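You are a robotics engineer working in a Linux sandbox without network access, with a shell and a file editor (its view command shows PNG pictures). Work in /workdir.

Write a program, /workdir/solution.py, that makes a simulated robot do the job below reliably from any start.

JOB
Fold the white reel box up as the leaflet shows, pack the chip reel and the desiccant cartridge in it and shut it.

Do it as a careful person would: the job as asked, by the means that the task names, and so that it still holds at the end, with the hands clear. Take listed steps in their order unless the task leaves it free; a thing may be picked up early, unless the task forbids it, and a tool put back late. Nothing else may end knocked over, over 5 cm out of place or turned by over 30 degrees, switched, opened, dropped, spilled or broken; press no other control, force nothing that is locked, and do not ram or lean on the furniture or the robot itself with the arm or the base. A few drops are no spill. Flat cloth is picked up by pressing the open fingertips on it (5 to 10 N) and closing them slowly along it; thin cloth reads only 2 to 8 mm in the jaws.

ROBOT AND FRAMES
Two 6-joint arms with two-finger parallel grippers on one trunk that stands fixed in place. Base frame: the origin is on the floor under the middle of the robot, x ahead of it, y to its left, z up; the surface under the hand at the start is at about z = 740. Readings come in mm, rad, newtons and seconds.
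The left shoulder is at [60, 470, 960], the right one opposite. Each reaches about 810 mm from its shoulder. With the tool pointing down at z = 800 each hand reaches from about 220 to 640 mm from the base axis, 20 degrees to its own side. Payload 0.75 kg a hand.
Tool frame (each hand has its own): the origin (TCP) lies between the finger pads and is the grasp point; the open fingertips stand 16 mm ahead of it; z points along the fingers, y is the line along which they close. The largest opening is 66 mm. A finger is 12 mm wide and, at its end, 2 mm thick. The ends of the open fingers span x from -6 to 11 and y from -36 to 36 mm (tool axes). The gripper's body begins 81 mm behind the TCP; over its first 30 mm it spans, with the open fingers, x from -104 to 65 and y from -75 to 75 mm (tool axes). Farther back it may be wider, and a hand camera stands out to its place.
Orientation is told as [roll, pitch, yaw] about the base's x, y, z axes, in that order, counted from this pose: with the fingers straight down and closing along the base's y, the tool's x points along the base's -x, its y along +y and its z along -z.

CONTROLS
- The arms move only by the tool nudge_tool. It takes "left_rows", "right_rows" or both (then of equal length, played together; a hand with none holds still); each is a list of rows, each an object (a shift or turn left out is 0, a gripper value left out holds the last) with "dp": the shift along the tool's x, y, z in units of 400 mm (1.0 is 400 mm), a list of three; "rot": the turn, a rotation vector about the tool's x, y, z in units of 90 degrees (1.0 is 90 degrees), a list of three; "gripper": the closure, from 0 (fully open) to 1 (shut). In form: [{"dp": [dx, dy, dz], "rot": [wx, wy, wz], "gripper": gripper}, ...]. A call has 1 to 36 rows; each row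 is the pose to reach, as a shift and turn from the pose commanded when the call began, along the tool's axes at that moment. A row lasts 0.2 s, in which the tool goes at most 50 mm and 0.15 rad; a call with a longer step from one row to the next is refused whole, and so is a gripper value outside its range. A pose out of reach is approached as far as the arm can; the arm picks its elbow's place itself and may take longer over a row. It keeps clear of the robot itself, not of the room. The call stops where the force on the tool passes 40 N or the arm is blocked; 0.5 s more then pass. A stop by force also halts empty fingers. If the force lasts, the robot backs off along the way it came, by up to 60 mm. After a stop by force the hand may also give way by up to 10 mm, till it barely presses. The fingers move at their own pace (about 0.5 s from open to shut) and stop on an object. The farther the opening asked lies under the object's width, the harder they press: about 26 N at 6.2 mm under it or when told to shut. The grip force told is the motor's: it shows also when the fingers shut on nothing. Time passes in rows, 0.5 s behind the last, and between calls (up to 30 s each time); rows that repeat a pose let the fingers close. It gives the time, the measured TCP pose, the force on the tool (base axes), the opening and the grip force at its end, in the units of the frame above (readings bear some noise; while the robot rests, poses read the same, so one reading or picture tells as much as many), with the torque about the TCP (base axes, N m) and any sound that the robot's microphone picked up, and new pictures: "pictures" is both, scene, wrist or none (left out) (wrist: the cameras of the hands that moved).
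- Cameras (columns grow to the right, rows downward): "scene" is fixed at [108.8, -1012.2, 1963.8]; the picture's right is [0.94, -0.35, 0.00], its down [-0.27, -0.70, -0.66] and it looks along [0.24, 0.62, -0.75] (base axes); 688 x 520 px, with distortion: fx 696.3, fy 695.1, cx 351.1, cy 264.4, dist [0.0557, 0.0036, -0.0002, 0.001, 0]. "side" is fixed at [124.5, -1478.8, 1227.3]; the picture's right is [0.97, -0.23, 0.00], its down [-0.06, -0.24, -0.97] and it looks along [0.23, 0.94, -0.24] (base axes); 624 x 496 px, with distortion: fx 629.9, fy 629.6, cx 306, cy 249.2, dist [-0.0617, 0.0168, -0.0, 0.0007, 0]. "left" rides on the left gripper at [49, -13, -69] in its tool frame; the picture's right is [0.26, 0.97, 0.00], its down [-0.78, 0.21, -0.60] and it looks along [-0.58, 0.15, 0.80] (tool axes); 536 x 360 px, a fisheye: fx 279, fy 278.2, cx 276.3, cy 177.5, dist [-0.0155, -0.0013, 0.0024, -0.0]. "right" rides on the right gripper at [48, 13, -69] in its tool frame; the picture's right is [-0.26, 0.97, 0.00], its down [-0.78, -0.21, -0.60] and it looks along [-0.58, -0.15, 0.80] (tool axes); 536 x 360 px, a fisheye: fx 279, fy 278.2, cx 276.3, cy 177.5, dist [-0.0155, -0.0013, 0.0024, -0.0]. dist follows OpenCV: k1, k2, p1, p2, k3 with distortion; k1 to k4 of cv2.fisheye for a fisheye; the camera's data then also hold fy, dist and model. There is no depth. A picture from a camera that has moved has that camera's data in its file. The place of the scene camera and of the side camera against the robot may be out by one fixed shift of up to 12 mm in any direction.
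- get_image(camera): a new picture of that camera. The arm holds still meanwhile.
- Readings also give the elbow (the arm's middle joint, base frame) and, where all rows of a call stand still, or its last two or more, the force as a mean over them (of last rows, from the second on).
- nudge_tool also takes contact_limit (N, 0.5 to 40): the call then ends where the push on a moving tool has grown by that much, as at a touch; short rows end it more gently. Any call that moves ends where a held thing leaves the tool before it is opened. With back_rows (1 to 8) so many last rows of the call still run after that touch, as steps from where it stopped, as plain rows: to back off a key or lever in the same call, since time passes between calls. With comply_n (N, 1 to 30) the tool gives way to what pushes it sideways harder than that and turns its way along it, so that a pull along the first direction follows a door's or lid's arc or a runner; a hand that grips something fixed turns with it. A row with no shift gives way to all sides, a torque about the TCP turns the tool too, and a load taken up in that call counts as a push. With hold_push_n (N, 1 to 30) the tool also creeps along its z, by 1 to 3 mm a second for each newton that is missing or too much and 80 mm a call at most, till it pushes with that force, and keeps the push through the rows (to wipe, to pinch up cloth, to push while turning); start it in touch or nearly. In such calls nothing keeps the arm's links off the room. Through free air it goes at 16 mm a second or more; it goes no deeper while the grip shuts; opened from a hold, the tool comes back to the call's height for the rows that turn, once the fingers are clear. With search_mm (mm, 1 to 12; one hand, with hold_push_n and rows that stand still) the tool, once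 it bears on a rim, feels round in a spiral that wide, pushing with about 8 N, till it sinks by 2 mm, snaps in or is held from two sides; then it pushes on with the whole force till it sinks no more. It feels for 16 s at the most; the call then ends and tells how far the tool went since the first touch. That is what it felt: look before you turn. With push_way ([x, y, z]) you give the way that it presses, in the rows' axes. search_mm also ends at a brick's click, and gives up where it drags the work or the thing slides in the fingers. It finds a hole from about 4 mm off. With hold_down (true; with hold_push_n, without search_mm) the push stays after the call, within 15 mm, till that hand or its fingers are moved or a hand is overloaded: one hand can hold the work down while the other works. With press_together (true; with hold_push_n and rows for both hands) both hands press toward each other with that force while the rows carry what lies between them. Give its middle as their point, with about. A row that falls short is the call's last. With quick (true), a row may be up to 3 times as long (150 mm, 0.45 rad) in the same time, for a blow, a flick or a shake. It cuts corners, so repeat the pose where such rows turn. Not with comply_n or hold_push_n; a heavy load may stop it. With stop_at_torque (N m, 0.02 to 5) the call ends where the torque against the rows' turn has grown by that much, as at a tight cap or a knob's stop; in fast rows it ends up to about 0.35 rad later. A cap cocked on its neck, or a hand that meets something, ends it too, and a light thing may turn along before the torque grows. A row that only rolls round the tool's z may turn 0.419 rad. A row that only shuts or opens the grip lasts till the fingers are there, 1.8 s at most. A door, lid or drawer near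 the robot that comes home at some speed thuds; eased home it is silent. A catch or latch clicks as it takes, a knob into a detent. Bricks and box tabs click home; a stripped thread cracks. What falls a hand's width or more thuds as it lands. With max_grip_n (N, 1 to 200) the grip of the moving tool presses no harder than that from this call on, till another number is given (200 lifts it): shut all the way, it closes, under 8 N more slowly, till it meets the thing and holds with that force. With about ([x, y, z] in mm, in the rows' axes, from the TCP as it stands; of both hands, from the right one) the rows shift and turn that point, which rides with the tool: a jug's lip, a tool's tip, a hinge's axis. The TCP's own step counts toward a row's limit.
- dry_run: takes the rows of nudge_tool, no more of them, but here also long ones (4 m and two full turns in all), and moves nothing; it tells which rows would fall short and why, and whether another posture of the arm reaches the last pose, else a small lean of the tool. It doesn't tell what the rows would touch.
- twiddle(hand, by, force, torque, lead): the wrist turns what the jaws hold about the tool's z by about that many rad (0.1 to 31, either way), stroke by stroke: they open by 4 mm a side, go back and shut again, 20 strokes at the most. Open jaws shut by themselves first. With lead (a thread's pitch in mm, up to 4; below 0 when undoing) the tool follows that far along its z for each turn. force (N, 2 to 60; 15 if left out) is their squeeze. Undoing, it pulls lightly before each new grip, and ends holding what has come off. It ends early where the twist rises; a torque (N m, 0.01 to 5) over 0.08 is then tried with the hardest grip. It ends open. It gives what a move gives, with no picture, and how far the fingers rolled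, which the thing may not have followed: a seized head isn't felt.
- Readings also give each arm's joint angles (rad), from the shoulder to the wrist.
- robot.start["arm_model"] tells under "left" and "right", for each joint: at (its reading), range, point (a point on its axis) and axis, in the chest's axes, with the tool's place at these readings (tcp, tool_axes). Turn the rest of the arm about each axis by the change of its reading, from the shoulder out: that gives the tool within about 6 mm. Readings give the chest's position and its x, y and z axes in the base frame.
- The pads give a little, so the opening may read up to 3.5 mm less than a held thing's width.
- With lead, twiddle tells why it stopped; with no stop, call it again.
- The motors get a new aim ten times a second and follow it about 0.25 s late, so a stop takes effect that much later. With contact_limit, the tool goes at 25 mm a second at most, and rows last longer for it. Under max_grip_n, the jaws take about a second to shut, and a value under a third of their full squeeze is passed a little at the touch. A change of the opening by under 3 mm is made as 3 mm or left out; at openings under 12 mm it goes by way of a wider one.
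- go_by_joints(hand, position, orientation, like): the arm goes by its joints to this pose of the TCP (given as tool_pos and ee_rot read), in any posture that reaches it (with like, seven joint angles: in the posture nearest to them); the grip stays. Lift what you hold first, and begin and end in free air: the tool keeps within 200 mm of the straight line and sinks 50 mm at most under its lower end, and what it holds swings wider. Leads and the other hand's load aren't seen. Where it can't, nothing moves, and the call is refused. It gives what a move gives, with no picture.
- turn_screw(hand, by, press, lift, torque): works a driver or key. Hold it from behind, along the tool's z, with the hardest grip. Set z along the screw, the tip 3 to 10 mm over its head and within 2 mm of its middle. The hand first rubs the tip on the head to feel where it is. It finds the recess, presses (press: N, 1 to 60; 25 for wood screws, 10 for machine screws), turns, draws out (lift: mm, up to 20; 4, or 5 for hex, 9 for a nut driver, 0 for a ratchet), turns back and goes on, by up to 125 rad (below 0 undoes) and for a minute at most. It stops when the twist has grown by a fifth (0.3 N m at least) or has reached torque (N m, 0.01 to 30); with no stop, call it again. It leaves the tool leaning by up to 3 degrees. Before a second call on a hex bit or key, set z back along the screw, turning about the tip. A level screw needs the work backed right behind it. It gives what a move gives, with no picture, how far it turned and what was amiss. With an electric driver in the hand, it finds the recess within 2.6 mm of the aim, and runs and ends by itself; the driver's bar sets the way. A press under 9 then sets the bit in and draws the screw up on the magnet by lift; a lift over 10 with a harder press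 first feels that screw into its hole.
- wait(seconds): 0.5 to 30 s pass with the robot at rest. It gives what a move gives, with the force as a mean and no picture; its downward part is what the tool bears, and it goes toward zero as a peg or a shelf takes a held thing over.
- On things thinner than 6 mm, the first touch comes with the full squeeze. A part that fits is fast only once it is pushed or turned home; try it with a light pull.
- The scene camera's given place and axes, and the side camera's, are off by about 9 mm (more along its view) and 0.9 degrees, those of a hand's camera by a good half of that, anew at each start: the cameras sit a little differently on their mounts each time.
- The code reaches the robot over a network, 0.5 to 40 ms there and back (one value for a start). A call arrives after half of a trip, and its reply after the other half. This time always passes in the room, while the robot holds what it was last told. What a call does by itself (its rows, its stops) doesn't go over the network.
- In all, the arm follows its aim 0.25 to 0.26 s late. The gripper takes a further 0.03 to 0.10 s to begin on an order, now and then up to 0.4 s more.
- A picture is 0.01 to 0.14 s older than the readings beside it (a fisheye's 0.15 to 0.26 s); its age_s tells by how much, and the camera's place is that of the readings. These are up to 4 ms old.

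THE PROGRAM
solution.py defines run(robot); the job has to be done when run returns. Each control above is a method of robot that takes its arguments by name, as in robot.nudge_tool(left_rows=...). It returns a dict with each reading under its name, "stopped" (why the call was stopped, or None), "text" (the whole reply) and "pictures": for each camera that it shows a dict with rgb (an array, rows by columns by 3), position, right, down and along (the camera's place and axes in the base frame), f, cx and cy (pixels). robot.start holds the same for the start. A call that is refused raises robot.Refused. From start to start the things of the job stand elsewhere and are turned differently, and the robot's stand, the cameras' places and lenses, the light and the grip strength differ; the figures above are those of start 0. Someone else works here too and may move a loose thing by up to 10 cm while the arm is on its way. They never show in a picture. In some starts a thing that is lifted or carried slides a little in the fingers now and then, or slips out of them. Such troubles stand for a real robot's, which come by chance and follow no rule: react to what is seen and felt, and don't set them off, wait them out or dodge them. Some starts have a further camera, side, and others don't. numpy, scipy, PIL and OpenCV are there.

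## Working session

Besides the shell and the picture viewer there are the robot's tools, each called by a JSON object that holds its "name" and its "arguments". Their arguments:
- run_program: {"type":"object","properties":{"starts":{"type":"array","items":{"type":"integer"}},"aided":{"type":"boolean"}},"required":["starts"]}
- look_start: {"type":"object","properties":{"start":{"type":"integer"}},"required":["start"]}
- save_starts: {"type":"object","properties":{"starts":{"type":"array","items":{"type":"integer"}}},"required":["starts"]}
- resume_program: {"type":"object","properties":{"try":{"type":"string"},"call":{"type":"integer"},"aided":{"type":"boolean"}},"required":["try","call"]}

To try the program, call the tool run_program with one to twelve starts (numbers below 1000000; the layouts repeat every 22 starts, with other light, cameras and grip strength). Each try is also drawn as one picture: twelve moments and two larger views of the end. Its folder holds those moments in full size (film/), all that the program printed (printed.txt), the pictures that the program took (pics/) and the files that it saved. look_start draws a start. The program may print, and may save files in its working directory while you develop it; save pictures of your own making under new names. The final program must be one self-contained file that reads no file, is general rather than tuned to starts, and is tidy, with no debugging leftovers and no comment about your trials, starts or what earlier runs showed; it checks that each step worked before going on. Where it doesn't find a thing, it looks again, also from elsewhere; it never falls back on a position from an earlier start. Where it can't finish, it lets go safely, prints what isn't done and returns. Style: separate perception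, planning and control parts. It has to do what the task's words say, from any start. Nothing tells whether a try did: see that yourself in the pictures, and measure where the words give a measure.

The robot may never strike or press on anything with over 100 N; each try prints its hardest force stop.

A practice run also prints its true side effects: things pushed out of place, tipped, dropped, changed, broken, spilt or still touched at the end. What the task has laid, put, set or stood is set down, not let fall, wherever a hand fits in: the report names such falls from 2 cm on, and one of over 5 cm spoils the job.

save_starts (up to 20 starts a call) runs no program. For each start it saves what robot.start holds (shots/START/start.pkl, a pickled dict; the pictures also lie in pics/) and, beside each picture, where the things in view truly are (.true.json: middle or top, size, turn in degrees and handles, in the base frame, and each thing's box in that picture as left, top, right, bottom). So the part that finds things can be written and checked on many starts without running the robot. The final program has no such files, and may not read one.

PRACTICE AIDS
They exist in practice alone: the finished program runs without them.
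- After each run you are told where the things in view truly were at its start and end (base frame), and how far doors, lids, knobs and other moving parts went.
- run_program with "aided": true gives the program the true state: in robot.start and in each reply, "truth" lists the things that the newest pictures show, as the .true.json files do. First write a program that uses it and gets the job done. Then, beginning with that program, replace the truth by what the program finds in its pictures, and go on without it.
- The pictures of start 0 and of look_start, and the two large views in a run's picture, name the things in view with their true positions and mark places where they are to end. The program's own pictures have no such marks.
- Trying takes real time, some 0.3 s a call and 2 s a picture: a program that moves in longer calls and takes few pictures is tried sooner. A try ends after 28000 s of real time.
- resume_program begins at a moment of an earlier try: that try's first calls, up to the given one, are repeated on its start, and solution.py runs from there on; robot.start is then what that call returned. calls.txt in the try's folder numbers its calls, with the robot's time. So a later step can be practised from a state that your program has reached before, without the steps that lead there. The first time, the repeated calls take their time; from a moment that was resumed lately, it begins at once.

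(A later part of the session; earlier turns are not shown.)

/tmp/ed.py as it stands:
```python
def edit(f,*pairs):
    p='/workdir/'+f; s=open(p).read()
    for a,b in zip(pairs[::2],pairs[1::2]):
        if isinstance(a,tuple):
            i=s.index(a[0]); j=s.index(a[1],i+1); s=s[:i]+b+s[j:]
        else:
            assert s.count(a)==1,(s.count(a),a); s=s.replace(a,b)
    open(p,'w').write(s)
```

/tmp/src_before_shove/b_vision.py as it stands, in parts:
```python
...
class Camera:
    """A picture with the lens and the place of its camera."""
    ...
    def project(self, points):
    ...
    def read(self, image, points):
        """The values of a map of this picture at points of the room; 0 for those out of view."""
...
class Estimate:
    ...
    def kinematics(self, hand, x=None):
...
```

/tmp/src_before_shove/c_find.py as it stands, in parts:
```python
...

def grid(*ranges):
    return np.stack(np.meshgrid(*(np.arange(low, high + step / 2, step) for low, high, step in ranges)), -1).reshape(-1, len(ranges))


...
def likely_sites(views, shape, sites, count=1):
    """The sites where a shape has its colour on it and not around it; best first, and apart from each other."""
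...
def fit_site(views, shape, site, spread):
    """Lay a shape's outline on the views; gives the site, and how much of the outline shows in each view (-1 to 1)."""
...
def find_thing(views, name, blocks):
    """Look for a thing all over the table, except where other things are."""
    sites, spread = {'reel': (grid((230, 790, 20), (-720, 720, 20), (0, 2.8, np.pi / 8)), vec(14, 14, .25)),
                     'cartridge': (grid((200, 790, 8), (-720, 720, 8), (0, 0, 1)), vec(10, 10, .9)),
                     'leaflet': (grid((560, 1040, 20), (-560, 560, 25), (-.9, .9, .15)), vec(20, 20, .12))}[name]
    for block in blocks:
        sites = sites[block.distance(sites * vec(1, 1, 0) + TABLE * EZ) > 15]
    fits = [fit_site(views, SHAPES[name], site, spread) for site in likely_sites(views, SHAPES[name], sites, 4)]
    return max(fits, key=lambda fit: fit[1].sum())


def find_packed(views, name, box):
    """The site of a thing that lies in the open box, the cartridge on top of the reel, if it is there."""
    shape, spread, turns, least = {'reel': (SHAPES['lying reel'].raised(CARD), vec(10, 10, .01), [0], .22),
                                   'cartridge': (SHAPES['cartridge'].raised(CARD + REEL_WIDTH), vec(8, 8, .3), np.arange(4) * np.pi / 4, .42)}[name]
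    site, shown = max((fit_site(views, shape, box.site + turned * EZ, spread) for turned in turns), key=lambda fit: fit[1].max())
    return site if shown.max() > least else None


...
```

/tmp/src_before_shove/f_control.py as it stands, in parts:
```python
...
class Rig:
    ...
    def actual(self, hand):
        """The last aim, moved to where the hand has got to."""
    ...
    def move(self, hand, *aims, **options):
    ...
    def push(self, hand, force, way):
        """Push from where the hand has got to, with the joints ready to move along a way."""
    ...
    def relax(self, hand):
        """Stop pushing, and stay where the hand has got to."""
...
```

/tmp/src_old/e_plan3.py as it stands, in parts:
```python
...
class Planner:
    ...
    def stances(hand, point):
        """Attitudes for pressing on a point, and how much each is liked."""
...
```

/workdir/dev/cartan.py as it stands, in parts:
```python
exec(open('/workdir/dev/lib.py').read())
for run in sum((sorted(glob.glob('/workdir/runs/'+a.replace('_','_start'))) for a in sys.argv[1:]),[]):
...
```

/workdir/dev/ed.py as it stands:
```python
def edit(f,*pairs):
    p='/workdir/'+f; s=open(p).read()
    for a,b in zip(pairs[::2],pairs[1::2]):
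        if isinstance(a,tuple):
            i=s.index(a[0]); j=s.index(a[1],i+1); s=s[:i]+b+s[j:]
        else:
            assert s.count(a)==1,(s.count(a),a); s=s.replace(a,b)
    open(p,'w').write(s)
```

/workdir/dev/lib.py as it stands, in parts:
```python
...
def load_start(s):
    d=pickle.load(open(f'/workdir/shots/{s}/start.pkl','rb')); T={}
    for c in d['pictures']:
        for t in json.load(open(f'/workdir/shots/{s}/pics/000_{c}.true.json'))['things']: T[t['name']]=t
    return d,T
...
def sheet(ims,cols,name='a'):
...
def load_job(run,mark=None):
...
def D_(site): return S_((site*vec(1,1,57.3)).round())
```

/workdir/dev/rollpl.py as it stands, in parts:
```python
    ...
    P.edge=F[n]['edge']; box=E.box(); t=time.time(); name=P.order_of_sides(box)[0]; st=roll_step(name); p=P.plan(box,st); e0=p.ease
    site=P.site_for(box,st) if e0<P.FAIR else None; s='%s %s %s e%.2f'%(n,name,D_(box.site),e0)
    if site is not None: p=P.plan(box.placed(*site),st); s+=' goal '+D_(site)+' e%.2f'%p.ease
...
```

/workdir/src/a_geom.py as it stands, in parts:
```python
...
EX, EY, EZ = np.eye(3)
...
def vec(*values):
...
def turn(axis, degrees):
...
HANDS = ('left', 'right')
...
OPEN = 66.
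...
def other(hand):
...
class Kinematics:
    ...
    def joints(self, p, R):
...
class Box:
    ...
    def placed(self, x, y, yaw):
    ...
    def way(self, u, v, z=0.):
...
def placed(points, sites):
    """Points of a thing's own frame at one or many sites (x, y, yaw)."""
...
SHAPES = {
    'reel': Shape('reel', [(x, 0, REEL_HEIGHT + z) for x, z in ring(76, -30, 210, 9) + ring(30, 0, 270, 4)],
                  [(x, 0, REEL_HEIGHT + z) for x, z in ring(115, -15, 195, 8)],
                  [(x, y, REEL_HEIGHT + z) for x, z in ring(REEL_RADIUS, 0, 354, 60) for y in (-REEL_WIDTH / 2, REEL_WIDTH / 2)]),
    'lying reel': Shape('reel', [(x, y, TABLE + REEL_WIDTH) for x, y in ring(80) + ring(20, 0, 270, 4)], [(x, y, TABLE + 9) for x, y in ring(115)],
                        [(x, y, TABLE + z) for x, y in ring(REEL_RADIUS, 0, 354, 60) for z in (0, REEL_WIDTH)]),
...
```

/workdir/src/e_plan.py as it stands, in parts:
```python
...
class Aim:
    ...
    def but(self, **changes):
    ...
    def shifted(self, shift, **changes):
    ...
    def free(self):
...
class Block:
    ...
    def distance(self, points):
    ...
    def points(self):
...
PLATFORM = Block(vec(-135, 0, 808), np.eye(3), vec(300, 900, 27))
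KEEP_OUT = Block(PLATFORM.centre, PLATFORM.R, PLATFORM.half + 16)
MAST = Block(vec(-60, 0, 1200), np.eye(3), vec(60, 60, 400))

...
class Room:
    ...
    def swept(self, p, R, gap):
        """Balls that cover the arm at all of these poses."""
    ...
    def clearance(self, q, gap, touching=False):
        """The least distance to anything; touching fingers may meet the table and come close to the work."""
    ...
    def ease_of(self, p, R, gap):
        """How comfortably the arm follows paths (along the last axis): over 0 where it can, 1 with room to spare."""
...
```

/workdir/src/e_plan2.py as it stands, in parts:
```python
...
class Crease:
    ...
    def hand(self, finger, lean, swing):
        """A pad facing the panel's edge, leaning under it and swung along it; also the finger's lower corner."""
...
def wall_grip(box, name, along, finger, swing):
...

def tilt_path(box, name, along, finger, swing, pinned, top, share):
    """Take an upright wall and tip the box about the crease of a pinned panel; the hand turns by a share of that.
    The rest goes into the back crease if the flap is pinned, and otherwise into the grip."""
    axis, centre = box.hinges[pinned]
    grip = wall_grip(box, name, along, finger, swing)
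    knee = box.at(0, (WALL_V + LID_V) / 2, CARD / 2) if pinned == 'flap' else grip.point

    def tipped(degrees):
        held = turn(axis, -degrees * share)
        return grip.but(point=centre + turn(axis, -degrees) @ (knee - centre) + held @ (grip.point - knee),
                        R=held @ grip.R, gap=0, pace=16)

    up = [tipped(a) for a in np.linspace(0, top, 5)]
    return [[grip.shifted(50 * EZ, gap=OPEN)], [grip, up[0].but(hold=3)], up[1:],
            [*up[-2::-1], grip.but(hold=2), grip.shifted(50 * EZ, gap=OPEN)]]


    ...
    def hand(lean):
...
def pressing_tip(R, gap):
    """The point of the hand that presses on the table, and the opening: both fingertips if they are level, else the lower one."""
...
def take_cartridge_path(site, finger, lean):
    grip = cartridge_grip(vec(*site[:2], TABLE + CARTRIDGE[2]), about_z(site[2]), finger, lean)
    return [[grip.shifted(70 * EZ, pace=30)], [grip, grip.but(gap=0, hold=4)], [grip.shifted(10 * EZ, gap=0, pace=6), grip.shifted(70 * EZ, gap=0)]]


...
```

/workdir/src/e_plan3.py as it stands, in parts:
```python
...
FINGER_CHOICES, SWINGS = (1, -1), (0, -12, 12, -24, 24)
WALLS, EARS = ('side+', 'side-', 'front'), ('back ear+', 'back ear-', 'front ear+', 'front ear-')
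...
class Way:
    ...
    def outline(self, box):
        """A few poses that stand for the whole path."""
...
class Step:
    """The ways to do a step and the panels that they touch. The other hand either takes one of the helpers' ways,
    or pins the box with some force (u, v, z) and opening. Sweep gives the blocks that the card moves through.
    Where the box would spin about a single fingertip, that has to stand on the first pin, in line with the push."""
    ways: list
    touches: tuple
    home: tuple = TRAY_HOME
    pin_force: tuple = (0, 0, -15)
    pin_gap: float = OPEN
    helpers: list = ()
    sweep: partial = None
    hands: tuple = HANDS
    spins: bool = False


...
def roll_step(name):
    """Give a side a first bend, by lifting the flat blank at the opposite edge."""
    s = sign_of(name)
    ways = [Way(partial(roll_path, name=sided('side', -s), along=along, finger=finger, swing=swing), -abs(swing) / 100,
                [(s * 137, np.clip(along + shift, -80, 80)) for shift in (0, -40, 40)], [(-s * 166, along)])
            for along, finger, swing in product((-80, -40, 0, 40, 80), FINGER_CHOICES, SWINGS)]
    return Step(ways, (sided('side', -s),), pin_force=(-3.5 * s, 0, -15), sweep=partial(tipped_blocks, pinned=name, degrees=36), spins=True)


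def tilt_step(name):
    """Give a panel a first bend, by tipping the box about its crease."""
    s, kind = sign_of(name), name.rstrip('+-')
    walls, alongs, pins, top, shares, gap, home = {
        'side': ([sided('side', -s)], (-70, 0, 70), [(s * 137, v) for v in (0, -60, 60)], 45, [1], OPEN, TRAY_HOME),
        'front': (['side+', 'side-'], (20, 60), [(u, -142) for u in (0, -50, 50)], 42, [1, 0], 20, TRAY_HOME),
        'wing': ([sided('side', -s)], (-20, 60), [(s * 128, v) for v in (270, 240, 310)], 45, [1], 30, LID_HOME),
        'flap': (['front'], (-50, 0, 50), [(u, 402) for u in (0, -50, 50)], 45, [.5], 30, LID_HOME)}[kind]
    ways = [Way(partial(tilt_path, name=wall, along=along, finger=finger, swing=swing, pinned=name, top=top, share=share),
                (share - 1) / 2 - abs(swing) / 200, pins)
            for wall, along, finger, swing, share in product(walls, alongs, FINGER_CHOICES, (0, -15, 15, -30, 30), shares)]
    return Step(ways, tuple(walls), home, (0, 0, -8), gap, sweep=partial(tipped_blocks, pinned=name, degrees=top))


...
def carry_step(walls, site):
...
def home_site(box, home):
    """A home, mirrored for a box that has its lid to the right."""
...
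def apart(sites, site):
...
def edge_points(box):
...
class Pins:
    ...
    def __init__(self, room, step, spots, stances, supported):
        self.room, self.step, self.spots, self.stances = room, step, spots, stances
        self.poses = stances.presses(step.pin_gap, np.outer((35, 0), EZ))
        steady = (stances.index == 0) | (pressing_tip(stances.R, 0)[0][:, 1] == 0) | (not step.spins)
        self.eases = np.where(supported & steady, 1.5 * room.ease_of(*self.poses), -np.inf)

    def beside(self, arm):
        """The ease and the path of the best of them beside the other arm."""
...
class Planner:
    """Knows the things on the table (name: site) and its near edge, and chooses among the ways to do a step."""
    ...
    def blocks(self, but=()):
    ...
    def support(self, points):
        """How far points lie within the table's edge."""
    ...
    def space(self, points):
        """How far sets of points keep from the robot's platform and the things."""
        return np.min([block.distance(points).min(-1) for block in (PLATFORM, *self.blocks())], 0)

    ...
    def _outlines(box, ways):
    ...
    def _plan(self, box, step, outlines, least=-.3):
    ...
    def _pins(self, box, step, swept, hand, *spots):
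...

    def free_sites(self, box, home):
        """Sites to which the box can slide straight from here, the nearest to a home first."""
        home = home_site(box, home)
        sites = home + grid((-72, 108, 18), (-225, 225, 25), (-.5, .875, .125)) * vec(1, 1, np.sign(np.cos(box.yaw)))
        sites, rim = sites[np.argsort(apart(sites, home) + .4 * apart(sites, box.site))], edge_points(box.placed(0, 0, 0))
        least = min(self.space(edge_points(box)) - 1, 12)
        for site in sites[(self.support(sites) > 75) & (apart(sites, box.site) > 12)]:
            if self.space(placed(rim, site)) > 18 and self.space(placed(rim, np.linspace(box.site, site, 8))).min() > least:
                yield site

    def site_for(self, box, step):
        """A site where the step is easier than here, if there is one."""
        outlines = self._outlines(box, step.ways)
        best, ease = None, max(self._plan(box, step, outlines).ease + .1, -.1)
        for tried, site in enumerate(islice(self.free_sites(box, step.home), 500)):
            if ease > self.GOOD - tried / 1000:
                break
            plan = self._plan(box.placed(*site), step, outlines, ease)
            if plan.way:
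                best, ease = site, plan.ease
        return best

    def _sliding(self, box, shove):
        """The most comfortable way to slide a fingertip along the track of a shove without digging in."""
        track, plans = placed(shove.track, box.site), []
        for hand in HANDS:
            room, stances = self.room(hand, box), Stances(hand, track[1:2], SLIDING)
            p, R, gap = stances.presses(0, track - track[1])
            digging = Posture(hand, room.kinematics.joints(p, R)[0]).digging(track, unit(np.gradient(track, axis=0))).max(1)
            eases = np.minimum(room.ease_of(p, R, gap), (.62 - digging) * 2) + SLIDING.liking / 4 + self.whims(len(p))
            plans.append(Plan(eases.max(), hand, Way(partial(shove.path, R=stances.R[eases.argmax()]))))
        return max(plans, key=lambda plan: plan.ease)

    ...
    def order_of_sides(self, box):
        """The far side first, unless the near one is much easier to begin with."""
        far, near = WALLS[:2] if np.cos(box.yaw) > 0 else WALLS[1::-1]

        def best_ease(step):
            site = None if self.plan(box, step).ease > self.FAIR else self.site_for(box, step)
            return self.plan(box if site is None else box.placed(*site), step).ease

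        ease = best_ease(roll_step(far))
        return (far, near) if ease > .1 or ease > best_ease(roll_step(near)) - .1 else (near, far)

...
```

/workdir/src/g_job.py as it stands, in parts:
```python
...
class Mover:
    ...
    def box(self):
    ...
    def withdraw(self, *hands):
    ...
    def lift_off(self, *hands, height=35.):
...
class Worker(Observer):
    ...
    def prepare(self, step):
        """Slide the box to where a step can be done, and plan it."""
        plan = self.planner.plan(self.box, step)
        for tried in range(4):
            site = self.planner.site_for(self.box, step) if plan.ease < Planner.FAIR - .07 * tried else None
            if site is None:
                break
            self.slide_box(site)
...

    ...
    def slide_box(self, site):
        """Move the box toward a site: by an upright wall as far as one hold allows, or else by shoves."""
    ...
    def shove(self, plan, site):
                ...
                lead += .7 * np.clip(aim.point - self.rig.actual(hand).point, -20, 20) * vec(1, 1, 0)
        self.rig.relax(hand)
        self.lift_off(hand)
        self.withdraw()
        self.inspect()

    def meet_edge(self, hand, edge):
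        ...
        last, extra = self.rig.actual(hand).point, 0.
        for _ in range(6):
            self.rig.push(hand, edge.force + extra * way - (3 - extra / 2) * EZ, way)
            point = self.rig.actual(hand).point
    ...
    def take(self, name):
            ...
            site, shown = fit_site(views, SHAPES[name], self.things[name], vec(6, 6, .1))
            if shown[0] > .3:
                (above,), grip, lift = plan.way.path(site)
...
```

```bash
cd /workdir && python3 - <<'EOF'
exec(open('/workdir/dev/ed.py').read())
edit('src/e_plan3.py',
'''    Where the box would spin about a single fingertip, that has to stand on the first pin, in line with the push."""''',
'''    A single fingertip may pin only up to some lean, lest it catch in the card; and where the box would spin about it,
    only on the first spot, in line with the push."""''',
"    spins: bool = False\n", "    lone_lean: float = 50\n    spins: bool = False\n",
"degrees=36), spins=True)", "degrees=36),\n                lone_lean=40, spins=True)",
"sweep=partial(tipped_blocks, pinned=name, degrees=top))", "sweep=partial(tipped_blocks, pinned=name, degrees=top),\n                lone_lean=40 if kind == 'side' else 0)",
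"        steady = (stances.index == 0) | (pressing_tip(stances.R, 0)[0][:, 1] == 0) | (not step.spins)\n",
"        lone = (-stances.R[:, 2, 2] > np.cos(np.radians(step.lone_lean))) & ((stances.index == 0) | (not step.spins))\n        steady = lone | (pressing_tip(stances.R, 0)[0][:, 1] == 0)\n")
edit('src/c_find.py',
("    sites, spread = {'reel': (grid((230", "    for block in blocks:"),
"""    sites, spread, turns = {'reel': (grid((230, 790, 20), (-720, 720, 20), (0, 2.8, np.pi / 8)), vec(14, 14, .25), [0]),
                            'cartridge': (grid((200, 790, 8), (-720, 720, 8), (0, 0, 1)), vec(10, 10, .4), EIGHTHS),
                            'leaflet': (grid((560, 1040, 20), (-560, 560, 25), (-.9, .9, .15)), vec(20, 20, .12), [0])}[name]
""",
"fit_site(views, SHAPES[name], site, spread) for site in likely_sites(views, SHAPES[name], sites, 4)]",
"fit_site(views, SHAPES[name], site + turned * EZ, spread) for site in likely_sites(views, SHAPES[name], sites, 4) for turned in turns]",
"np.arange(4) * np.pi / 4, .42)", "EIGHTHS, .42)",
"\ndef grid(*ranges):", "\nEIGHTHS = np.arange(4) * np.pi / 4\n\n\ndef grid(*ranges):")
edit('src/g_job.py',
"""        self.rig.relax(hand)
        self.lift_off(hand)
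        self.withdraw()
""", """        self.rig.move(hand, self.rig.actual(hand).free().shifted(35 * EZ, pace=12))
        self.withdraw()
""",
"        for _ in range(6):\n            if name not in self.things:", "        for tried in range(6):\n            if name not in self.things:",
"if shown[0] > .3:", "if shown[0] > {'reel': .28, 'cartridge': .6}[name] * (1 - tried / 12):")
edit('src/e_plan2.py',
"""    return [[grip.shifted(70 * EZ, pace=30)], [grip, grip.but(gap=0, hold=4)], [grip.shifted(10 * EZ, gap=0, pace=6), grip.shifted(70 * EZ, gap=0)]]""",
"""    return [[grip.shifted(70 * EZ, pace=30)], [grip.but(pace=7), grip.but(gap=0, hold=4)],
            [grip.shifted(10 * EZ, gap=0, pace=6), grip.shifted(70 * EZ, gap=0)]]""")
EOF
grep -v "^   =>  E" runs/128_start35/log.txt | cut -c1-170 | head -36
```

```text
bearings E(7,0,0.6) [427 291 y146 ] edge [224.   0.] l9:0.89 l10:0.98 l11:0.98 l12:0.90 r13:0.81 r14:0.95 r15:0.96 r16:0.74
   reel [ 536.  -278.9  170.2] [529.0, -282.0, 835.0] -10.0
   cartridge [473.3 600.7  28.3] [466.0, 600.0, 748.0] -151.0
   leaflet [761.8 167.2   0.1]
#59 t119 shove  to 355 194 169
#75 t159 shove  to 362 258 174
#91 t194 shove  to 385 173 175
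#107 t226 shove  to 407 224 189
#123 t261 shove  to 427 217 186
#59 t119 roll side- r27:0.94 r28:0.94 {0.49 r a80f-1s-24 E(8,1,0.2)}
   => side-=2~1/2.8 E(6,1,-0.0)[419 220 y-175 ] l29:0.98
#159 t335 roll side- r30:0.94 r31:0.94 {0.63 r a80f-1s-24 E(7,0,0.1)}
   => side-=7~1/8.4 E(5,1,-0.6)[418 220 y-174 ] l32:0.98
#180 t378 fold side- 151 18 l33:0.94 l34:0.94 {0.22 l a85f-1s-24l8 E(5,-0,-0.3)}
   => side-=95~1/94.2 E(8,1,0.1)[416 219 y-174 ] OFF back ear- -15/-38 l35:0.99
#204 t452 tilt side+ l36:0.95 l37:0.95 {0.71 l a0f1s0 E(5,1,-0.1)}
   => side+=7~1/8.2 E(7,1,0.3)[413 221 y-173 ] r38:0.87
#222 t493 carry  to 400 109 155
#222 t493 fold side+ 151 18 l41:0.94 l42:0.94 {0.23 l a0f1s24l8 E(7,1,0.6)}
   => side+=84~1/85.8 E(7,2,0.5)[402 102 y156 ] l43:0.81
#254 t592 fold side+ 155 18 l44:0.93 l45:0.93 {0.36 l a40f1s0l14 E(8,0,0.6)}
   => side+=93~0/94.7 E(8,2,0.7)[402 101 y156 ] l46:0.91
#275 t659 carry  to 410 35 156
#275 t659 turn_ear back ear+ 147 r49:0.80 r50:0.80 {0.48 r h45l20f-1 E(7,0,0.3)} <held thing> <held thing>
   => back ear+=82~1/82.7? E(7,1,0.4)[405 34 y156 ] l51:0.94
#310 t753 turn_ear back ear+ 151 r52:0.93 r53:0.92 {1.00 r h0l0f1 E(7,0,0.0)}
   => back ear+=90~1/91.0? E(8,1,0.2)[405 32 y157 ] l54:0.89
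#330 t809 turn_ear back ear- 147 r55:0.91 r56:0.93 {1.00 r h225l10f1 E(7,1,0.1)} <held thing> <held thing>
   => back ear-=88~1/88.5 E(6,2,0.4)[406 31 y157 ] r57:0.85
#356 t870 turn_ear front ear+ 147 l58:0.87 l59:0.89 {0.95 l h90l10f-1 E(6,0,0.4)} <held thing>
   => front ear+=84~1/83.4 E(8,1,0.4)[402 32 y158 ] l60:0.91
#379 t935 turn_ear front ear- 147 l61:0.91 l62:0.89 {0.69 l h180l20f-1 E(6,-0,0.4)} <held thing>
   => front ear-=86~1/86.4 E(8,0,0.4)[402 32 y158 ] l63:0.88
#402 t996 tilt front !!the hands cannot reach the box
   => front=2~1/0.0 top=-2~2/-0.1 inner=-2~2/0.0 E(8,1,0.5)[402 32 y158 ] r64:0.90
#406 t1008 tilt front !!the hands cannot reach the box
```

```bash
cd /workdir && cat > /tmp/t.py <<'EOF'
exec(open('/workdir/dev/lib.py').read())
j=load_job('128_start35','402'); P,box=j.planner,j.box; st=tilt_step('front'); o=P._outlines(box,st.ways)
print(P.space(edge_points(box)))
S=list(P.free_sites(box,st.home)); print(len(S))
home=home_site(box,st.home); sites = home + grid((-72, 108, 18), (-225, 225, 25), (-.5, .875, .125)) * vec(1, 1, -1); rim=edge_points(box.placed(0,0,0))
free={tuple(s) for s in S}; t=time.time(); n=0
for s in sites:
    if P.space(placed(rim,s))>12:
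        n+=1; p=P._plan(box.placed(*s),st,o)
        if p.way: print(D_(s),'%.2f'%p.ease,p.hand[0],p.way['share'],tuple(s) in free,'%.0f'%P.space(placed(rim,s)),end='; ')
print(n,time.time()-t)
EOF
python3 /tmp/t.py
```

```text
18.21562401738317
372
[374 85 171] -0.17 r 0 False 12; [446 110 156] -0.23 r 0 True 25; [374 135 171] -0.24 r 0 True 22; [410 135 163] -0.12 r 0 True 29; [392 160 171] -0.24 r 0 True 24; [338 185 206] 0.27 r 0 False 21; [338 185 199] 0.34 r 0 False 24; [338 185 192] -0.20 r 0 False 22; [356 185 206] 0.38 r 0 False 16; [356 185 199] 0.40 r 0 False 18; [356 185 192] 0.38 r 0 False 17; [356 185 185] -0.14 r 0 False 14; [374 185 199] 0.36 r 0 False 14; [374 185 192] 0.33 r 0 False 13; [338 210 206] -0.15 r 0 False 26; [338 210 199] -0.30 r 0 False 33; 547 4.665327548980713
```

View /workdir/runs/128_start35/film.png

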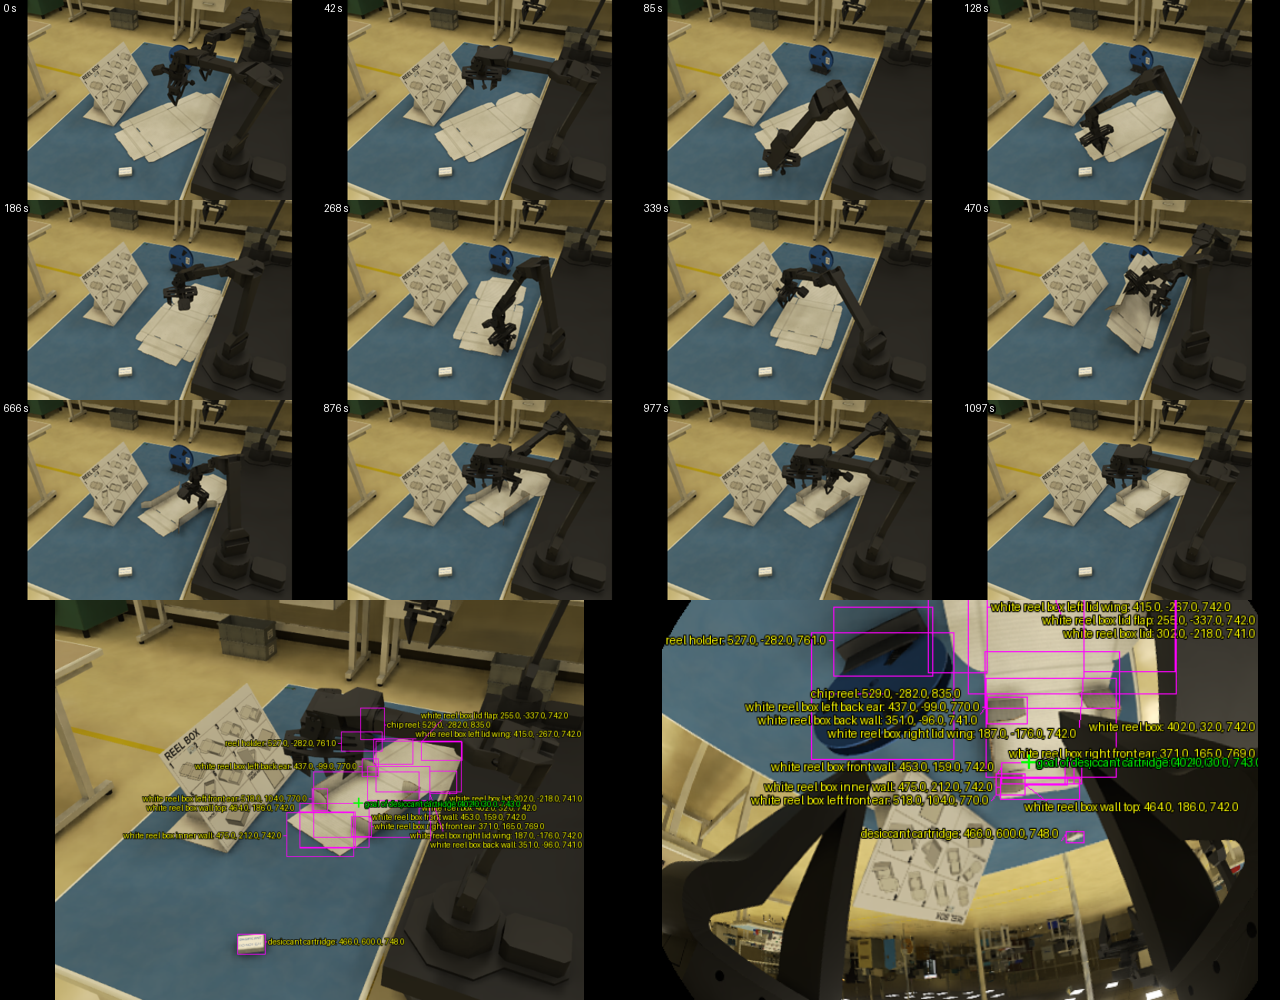

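```bash
cd /workdir && python3 - <<'EOF'
exec(open('/workdir/dev/ed.py').read())
edit('src/e_plan2.py',
("def tilt_path(", "    knee = box.at"),
'''def tilt_path(box, name, along, finger, swing, lean, pinned, top):
    """Take an upright wall and tip the box about the crease of a pinned panel; the hand may begin leaning the other way.
    If the flap is pinned, the back crease takes up half of the turn."""
    axis, centre = box.hinges[pinned]
    grip = wall_grip(box, name, along, finger, swing)
    grip, share = grip.but(R=turn(axis, lean) @ grip.R), .5 if pinned == 'flap' else 1
''')
edit('src/e_plan3.py',
"top, shares, gap", "top, leans, gap", "45, [1], OPEN", "45, [0], OPEN", "42, [1, 0], 20", "42, [0, 24], 20", "45, [1], 30", "45, [0], 30", "45, [.5], 30", "45, [0], 30",
"swing=swing, pinned=name, top=top, share=share),\n                (share - 1) / 2 - abs(swing) / 200", "swing=swing, lean=lean, pinned=name, top=top),\n                -lean / 50 - abs(swing) / 200",
"swing, share in product(walls, alongs, FINGER_CHOICES, (0, -15, 15, -30, 30), shares)", "swing, lean in product(walls, alongs, FINGER_CHOICES, (0, -15, 15, -30, 30), leans)")
EOF
sed -i "s/p.way\['share'\]/p.way['lean'],p.way['swing'],p.way['name']/" /tmp/t.py; python3 /tmp/t.py
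```

```text
18.21562401738317
372
547 2.888205051422119
```

```bash
cd /workdir && cat > /tmp/t2.py <<'EOF'
exec(open('/workdir/dev/lib.py').read())
j=load_job('128_start35','402'); P,box=j.planner,j.box; st=tilt_step('front')
for site in ((410,110,165),(400,160,180),(356,185,195),(410,60,158),(410,185,185)):
    b=box.placed(site[0],site[1],np.radians(site[2])); swept=st.sweep(b); print(site,'space',round(P.space(edge_points(b))),'swept',[round(k.distance(np.vstack([block.points() for block in swept])).min()) for k in (PLATFORM,*P.blocks())],'pin',{h:round(P._pins(b,st,swept,h,*st.ways[0].pins).eases.max(),2) for h in HANDS})
    for h in HANDS:
        room=P.room(h,b,st.touches); res=[]
        for w in st.ways:
            p,R,gap=w.outline(b); q,m=room.kinematics.joints(p,R); e=room.ease_of(p[None],R[None],gap[None])[0]
            res.append((e,w,m.min(),q[:,4].min(),room.clearance(q,gap,True).min(),p,R,gap))
        for e,w,m,q4,c,p,R,gap in sorted(res,key=lambda r:-r[0])[:3]:
            print('  ',h,'%.2f'%e,[w[k] for k in('name','along','finger','swing','lean')],'m%.2f q4 %.2f c%.0f'%(m,q4,c),'pin beside %.2f'%P._pins(b,st,swept,other(h),*w.pins).beside(room.swept(p,R,gap))[0])
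EOF
python3 /tmp/t2.py
```

```text
(410, 110, 165) space 12 swept [10, 114, 130, -2, 22, 310] pin {'left': np.float64(0.53), 'right': np.float64(-8.11)}
   left 1.00 ['side+', 20, 1, 0, 0] m0.56 q4 0.76 c46 pin beside -8.11
   left 1.00 ['side+', 20, 1, 0, 24] m0.48 q4 0.83 c34 pin beside -8.11
   left 1.00 ['side+', 20, 1, -15, 0] m0.55 q4 0.81 c39 pin beside -8.11
   right -1.00 ['side+', 20, 1, -30, 24] m-1.45 q4 0.20 c19 pin beside 0.46
   right -1.00 ['side+', 20, -1, -30, 24] m-1.30 q4 0.21 c-2 pin beside 0.46
   right -1.00 ['side+', 60, 1, -30, 24] m-0.92 q4 0.23 c11 pin beside 0.46
(400, 160, 180) space -10 swept [90, 122, 138, 0, 28, 265] pin {'left': np.float64(0.5), 'right': np.float64(-10.69)}
   left 1.00 ['side+', 20, 1, -30, 0] m0.35 q4 0.77 c32 pin beside -10.69
   left 1.00 ['side+', 60, 1, 0, 24] m0.35 q4 0.78 c33 pin beside -10.69
   left 1.00 ['side+', 60, 1, -30, 0] m0.34 q4 0.87 c32 pin beside -10.69
   right -4.75 ['side+', 60, -1, -30, 24] m-1.15 q4 0.46 c-2 pin beside 0.46
   right -5.31 ['side+', 60, 1, -30, 24] m-1.29 q4 0.46 c19 pin beside 0.46
   right -6.76 ['side+', 20, -1, -30, 24] m-1.65 q4 0.44 c-2 pin beside 0.46
(356, 185, 195) space 19 swept [48, 108, 114, 41, 40, 223] pin {'left': np.float64(0.42), 'right': np.float64(-8.44)}
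   left 1.00 ['side-', 20, 1, 0, 0] m0.48 q4 0.75 c88 pin beside -8.44
   left 1.00 ['side-', 20, 1, 15, 0] m0.34 q4 0.76 c87 pin beside -8.44
   left 1.00 ['side-', 20, 1, -30, 24] m0.52 q4 0.77 c83 pin beside -8.44
   right -3.77 ['side+', 60, -1, -30, 24] m-0.90 q4 0.66 c-2 pin beside 0.42
   right -4.26 ['side+', 60, 1, -30, 24] m-1.03 q4 0.67 c19 pin beside 0.42
   right -5.49 ['side+', 20, -1, -30, 24] m-1.33 q4 0.65 c-2 pin beside 0.42
(410, 60, 158) space 31 swept [-26, 103, 118, 12, 36, 352] pin {'left': np.float64(0.49), 'right': np.float64(-3.6)}
   left 1.00 ['side+', 20, 1, 0, 0] m0.58 q4 0.84 c50 pin beside -3.60
   left 1.00 ['side+', 20, 1, 0, 24] m0.40 q4 0.91 c34 pin beside -3.60
   left 1.00 ['side+', 20, 1, -15, 0] m0.48 q4 0.89 c41 pin beside -3.60
   right -1.00 ['side+', 20, 1, -30, 24] m-0.75 q4 0.17 c16 pin beside 0.49
   right -1.00 ['side+', 20, -1, -30, 24] m-0.61 q4 0.15 c-2 pin beside 0.49
   right -1.00 ['side+', 60, 1, -30, 24] m-0.25 q4 0.10 c1 pin beside 0.49
(410, 185, 185) space 6 swept [113, 99, 110, 27, 33, 236] pin {'left': np.float64(0.49), 'right': np.float64(-13.09)}
   left 1.00 ['side+', 20, 1, -15, 24] m0.30 q4 0.90 c42 pin beside -13.09
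   left 1.00 ['side+', 20, 1, -30, 0] m0.32 q4 0.75 c48 pin beside -13.09
   left 1.00 ['side+', 20, -1, -15, 24] m0.33 q4 0.91 c34 pin beside -13.09
   right -6.43 ['side+', 60, -1, -30, 24] m-1.57 q4 0.56 c-2 pin beside 0.46
   right -6.98 ['side+', 60, 1, -30, 24] m-1.71 q4 0.56 c19 pin beside 0.46
   right -8.41 ['side+', 20, -1, -30, 24] m-2.06 q4 0.54 c-2 pin beside 0.46
```

```bash
cd /workdir && ls shots/*/pics/000_side.png | tr '\n' ' '; python3 - <<'EOF'
exec(open('/workdir/dev/lib.py').read())
ims=[]
for f in sorted(glob.glob('shots/*/pics/000_side.png'),key=lambda f:int(f.split('/')[1])):
    n=int(f.split('/')[1]); d,T=load_start(n); c=Camera(d['pictures']['side']); im=np.ascontiguousarray(c.rgb[...,::-1]).copy()
    for x in (0,100,165):
        uv=c.project(np.array([(x,y,742) for y in np.linspace(-500,500,21)]))
        for p in uv: cv2.circle(im,(int(p[0]),int(p[1])),1,(0,0,255) if x==0 else (0,255,0),-1)
    cv2.putText(im,str(n),(5,20),0,.7,(0,0,255),2); ims.append(im); print(n,c.p.round(),end=' ')
sheet(ims[:6],3)
EOF
```

```text
shots/0/pics/000_side.png shots/1/pics/000_side.png shots/10/pics/000_side.png shots/11/pics/000_side.png shots/12/pics/000_side.png shots/13/pics/000_side.png shots/14/pics/000_side.png shots/15/pics/000_side.png shots/16/pics/000_side.png shots/17/pics/000_side.png shots/18/pics/000_side.png shots/19/pics/000_side.png shots/2/pics/000_side.png shots/20/pics/000_side.png shots/21/pics/000_side.png shots/22/pics/000_side.png shots/23/pics/000_side.png shots/24/pics/000_side.png shots/25/pics/000_side.png shots/26/pics/000_side.png shots/27/pics/000_side.png shots/28/pics/000_side.png shots/29/pics/000_side.png shots/3/pics/000_side.png shots/30/pics/000_side.png shots/31/pics/000_side.png shots/32/pics/000_side.png shots/33/pics/000_side.png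 shots/34/pics/000_side.png shots/35/pics/000_side.png shots/36/pics/000_side.png shots/37/pics/000_side.png shots/38/pics/000_side.png shots/39/pics/000_side.png shots/4/pics/000_side.png shots/5/pics/000_side.png shots/6/pics/000_side.png shots/7/pics/000_side.png shots/8/pics/000_side.png shots/9/pics/000_side.png 0 [  124. -1479.  1227.] 1 [  -12. -1179.  1410.] 2 [ 290. -776. 1221.] 3 [ 777. 1045. 1368.] 4 [ 400.  897. 1136.] 5 [   65. -1503.  1271.] 6 [ 116.  938. 1089.] 7 [  28. -928. 1072.] 8 [ 162.  911. 1191.] 9 [ 263.  748. 1262.] 10 [  46. 2048. 1400.] 11 [1125. 1109. 1449.] 12 [  202. -1454.  1451.] 13 [ 169. -719. 1203.] 14 [   34. -1127.  1171.] 15 [ 367. -902. 1155.] 16 [  172. -1140.  1172.] 17 [ 213.  929. 1235.] 18 [  230. -1228.  1206.] 19 [ 400.  962. 1146.] 20 [ 308.  818. 1155.] 21 [1018.  782. 1265.] 22 [ 492.  849. 1109.] 23 [  85. -922. 1123.] 24 [  37.  985. 1162.] 25 [  -31. -1142.  1150.] 26 [ 997. 1101. 1295.] 27 [ 630.  835. 1332.] 28 [  99. -813. 1193.] 29 [  281. -1018.  1058.] 30 [ 147.  901. 1212.] 31 [  55. 1077. 1262.] 32 [ 445. 1198. 1234.] 33 [  79.  936. 1207.] 34 [ 780.  769. 1309.] 35 [ 222. -737. 1178.] 36 [ -431. -1952.  2123.] 37 [ 184.  868. 1194.] 38 [ 155.  806. 1065.] 39 [ 252. 1316. 1177.] 
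```

View /workdir/v/a.png

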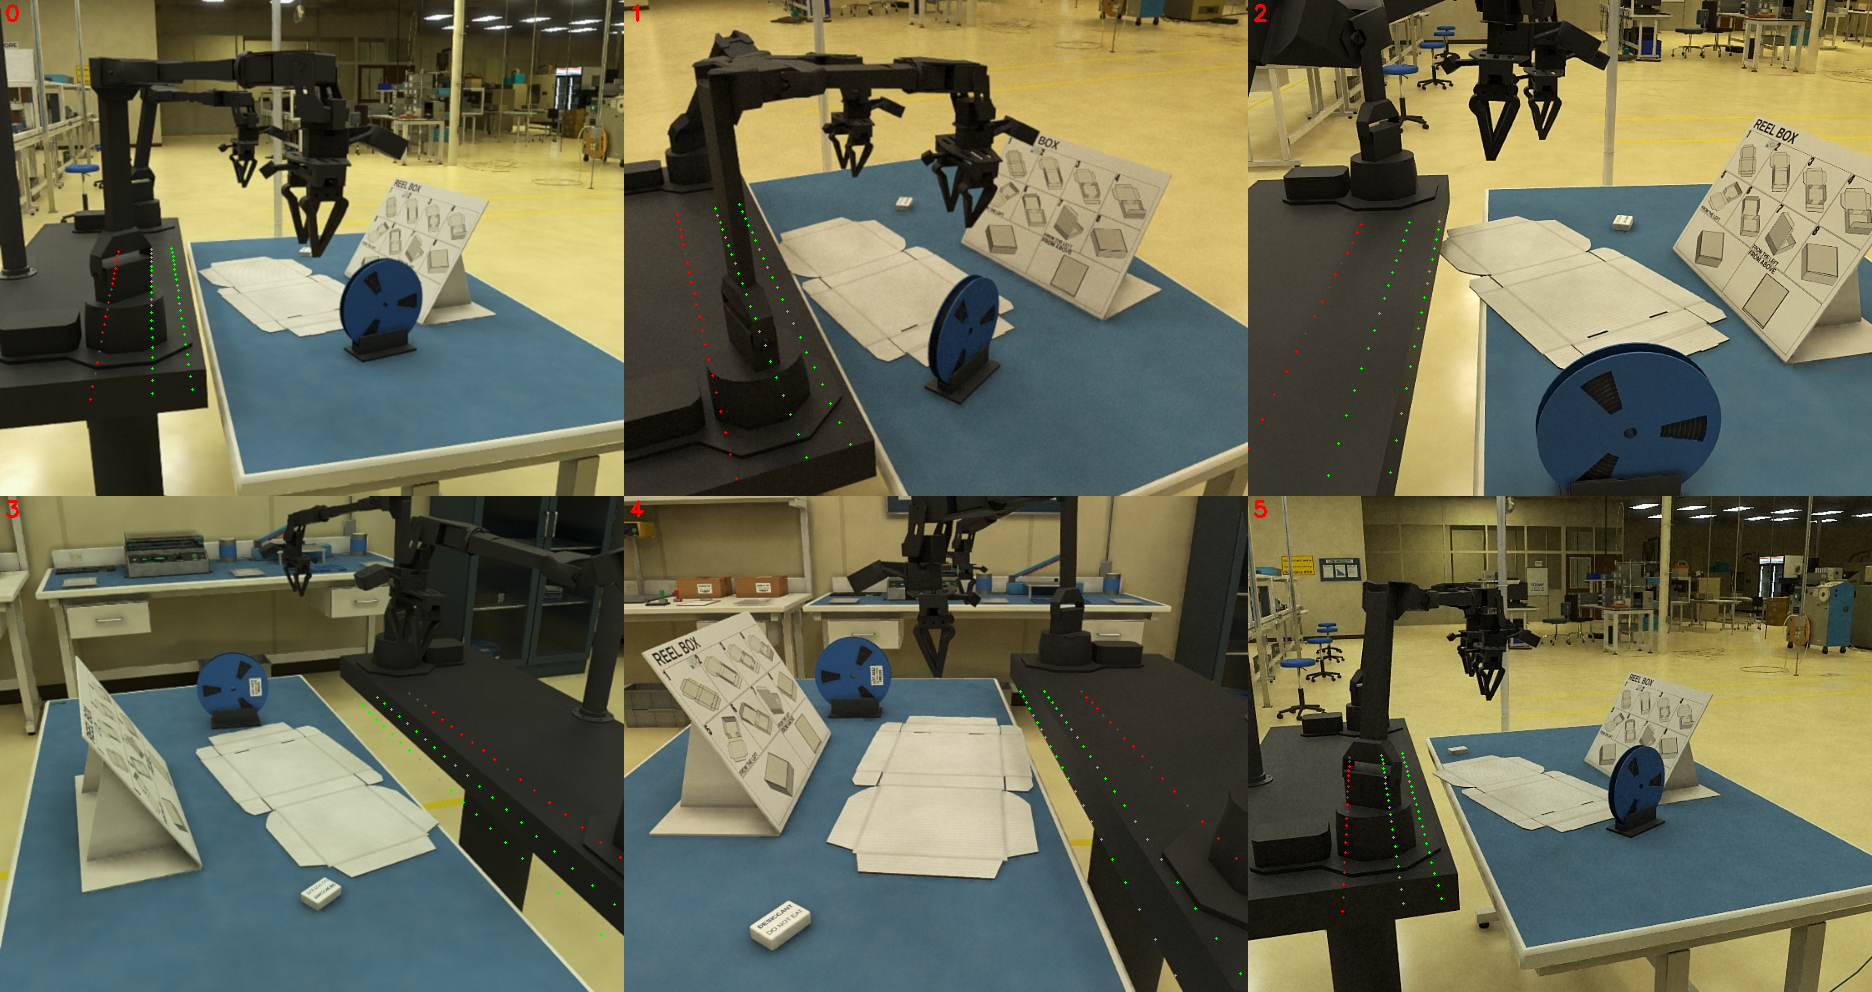

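```bash
cd /workdir && python3 - <<'EOF'
exec(open('/workdir/dev/ed.py').read())
edit('src/e_plan2.py',
("def tilt_path(", "    knee = box.at"),
'''def tilt_path(box, name, along, finger, swing, pinned, top, share):
    """Take an upright wall and tip the box about the crease of a pinned panel; the hand turns by a share of that.
    The rest goes into the back crease if the flap is pinned, and otherwise into the grip."""
    axis, centre = box.hinges[pinned]
    grip = wall_grip(box, name, along, finger, swing)
''')
edit('src/e_plan.py', "MAST = Block", "COLUMN = Block(vec(-25, 0, 400), np.eye(3), vec(115, 115, 381))\nMAST = Block")
edit('src/e_plan3.py',
"top, leans, gap", "top, shares, gap", "45, [0], OPEN", "45, [1], OPEN", "42, [0, 24], 20", "42, [1, 0], 20", "310)], 45, [0], 30", "310)], 45, [1], 30", "45, [0], 30", "45, [.5], 30",
"swing=swing, lean=lean, pinned=name, top=top),\n                -lean / 50 - abs(swing) / 200", "swing=swing, pinned=name, top=top, share=share),\n                (share - 1) / 2 - abs(swing) / 200",
"swing, lean in product(walls, alongs, FINGER_CHOICES, (0, -15, 15, -30, 30), leans)", "swing, share in product(walls, alongs, FINGER_CHOICES, (0, -15, 15, -30, 30), shares)",
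"keep from the robot's platform and", "keep from the robot's stand and", "(PLATFORM, *self.blocks())", "(PLATFORM, COLUMN, *self.blocks())",
("    def free_sites(", "    def _sliding("),
'''    def free_sites(self, box, home):
        """Sites where the box has room, the nearest to a home first."""
        home = home_site(box, home)
        sites = home + grid((-72, 108, 18), (-225, 225, 25), (-.5, .875, .125)) * vec(1, 1, np.sign(np.cos(box.yaw)))
        sites, rim = sites[np.argsort(apart(sites, home) + .4 * apart(sites, box.site))], edge_points(box.placed(0, 0, 0))
        return (site for site in sites[(self.support(sites) > 75) & (apart(sites, box.site) > 12)] if self.space(placed(rim, site)) > 18)

    def route(self, box, site):
        """The ends of one or two straight slides that take the box to a site, or none."""
        rim, least = edge_points(box.placed(0, 0, 0)), min(self.space(edge_points(box)) - 1, 12)
        detours = grid((-30, 30, 30), (-70, 70, 70), (-.2, .2, .2))
        for ends in ([site], *([(box.site + site) / 2 + detour, site] for detour in detours[np.argsort(apart(detours, 0))])):
            if self.space(placed(rim, np.linspace([box.site, *ends[:-1]], ends, 8))).min() > least:
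                return ends
        return []

    def route_for(self, box, step):
        """The route to a site where the step is easier than here, if there is one."""
        outlines = self._outlines(box, step.ways)
        best, ease = [], max(self._plan(box, step, outlines).ease + .1, -.1)
        for tried, site in enumerate(islice(self.free_sites(box, step.home), 600)):
            if ease > self.GOOD - tried / 1000:
                break
            plan = self._plan(box.placed(*site), step, outlines, ease)
            route = plan.way and self.route(box, site)
            if route:
                best, ease = route, plan.ease
        return best

''',
("            site = None if self.plan(box, step).ease", "\n        ease = best_ease(roll_step(far))"),
'''            route = [] if self.plan(box, step).ease > self.FAIR else self.route_for(box, step)
            return self.plan(box.placed(*route[-1]) if route else box, step).ease
''')
edit('src/g_job.py',
("            site = self.planner.site_for(self.box, step) if", "            plan = self.planner.plan(self.box, step)\n        return plan"),
'''            route = self.planner.route_for(self.box, step) if plan.ease < Planner.FAIR - .07 * tried else []
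            if not route:
                break
            self.slide_box(route[0])
''', "        for tried in range(4):\n            route", "        for tried in range(5):\n            route")
EOF
sed -i 's/P.site_for(box,st) if e0<P.FAIR else None/([None]+P.route_for(box,st))[-1] if e0<P.FAIR else None/' dev/rollpl.py dev/shv.py
dev/mk "free whole"; dev/fk 13 60; cat > /tmp/t.py <<'EOF'
exec(open('/workdir/dev/lib.py').read())
j=load_job('128_start35','402'); P,box=j.planner,j.box; st=tilt_step('front'); t=time.time()
r=P.route_for(box,st); print([D_(s) for s in r],time.time()-t)
for s in r:
    print([round(P.plan(box,carry_step(WALLS[:2],box.site+k*(s-box.site))).ease,2) for k in (1,.7,.45)]); box=box.placed(*s)
print(P.plan(box,st).ease)
EOF
python3 /tmp/t.py
```

```text
step 8
cpu 32 s
bearings   edge [232.   0.];shove  to 364 221 163;shove  to 368 177 163;shove  to 375 298 174;shove  to 407 183 175;shove  to 424 213 185;roll side- {0.58 r a80f1s-24 };fold side- 151 18 {0.32 l a85f-1s-24l8 };tilt side+ {0.67 l a0f1s0 };fold side+ 151 18 {0.27 r a85f-1s-24l14 };carry  to 378 207 174;carry  to 374 160 178;turn_ear back ear+ 147 {0.55 r h315l20f1 };carry  to 335 110 174;turn_ear back ear- 147 {1.00 r h270l20f1 };turn_ear front ear+ 147 {0.37 l h0l10f-1 };turn_ear front ear- 147 {1.00 l h0l0f-1 };carry  to 346 218 183;carry  to 356 185 192;tilt front {0.38 r a60f-1s-30 };carry  to 365 242 185;carry  to 374 160 178;curl  {0.64 l f1s0 };tuck  {0.53 l f-1s0 };seat_tabs  {1.00 l f1l0 };carry  to 350 182 181;carry  to 387 205 184;tilt wing+ {0.54 l a60f1s0 };fold wing+ 152 12 {0.24 r a330f1s0l14 };tilt wing- {0.40 l a60f1s0 };fold wing- 152 12 {0.38 r a330f-1s24l8 };tilt flap {0.26 l a0f1s0 };fold flap 124 0 {0.38 r a55f1s0l14 };carry  to 357 155 177;carry  to 387 105 170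;raise_lid  {0.35 r a-40f-1s0 };carry  to 328 -90 173;transfer reel;lay_in reel;nudge_reel 45 13 3 {0.73 r h45f-1 };nudge_reel 135 12 3 {1.00 r h135f1 };transfer cartridge;lay_in cartridge;close_lid  {0.53 l l21 };END #473 t1472 cpu32 side+=90~1/0.0 side-=90~1/? back ear+=90~1/0.0 back ear-=90;
['[344 179 179]', '[338 185 199]'] 1.9431095123291016
[np.float64(-0.25), np.float64(0.32), np.float64(1.0)]
[np.float64(1.0), np.float64(1.0), np.float64(1.0)]
0.34285410097560653
```

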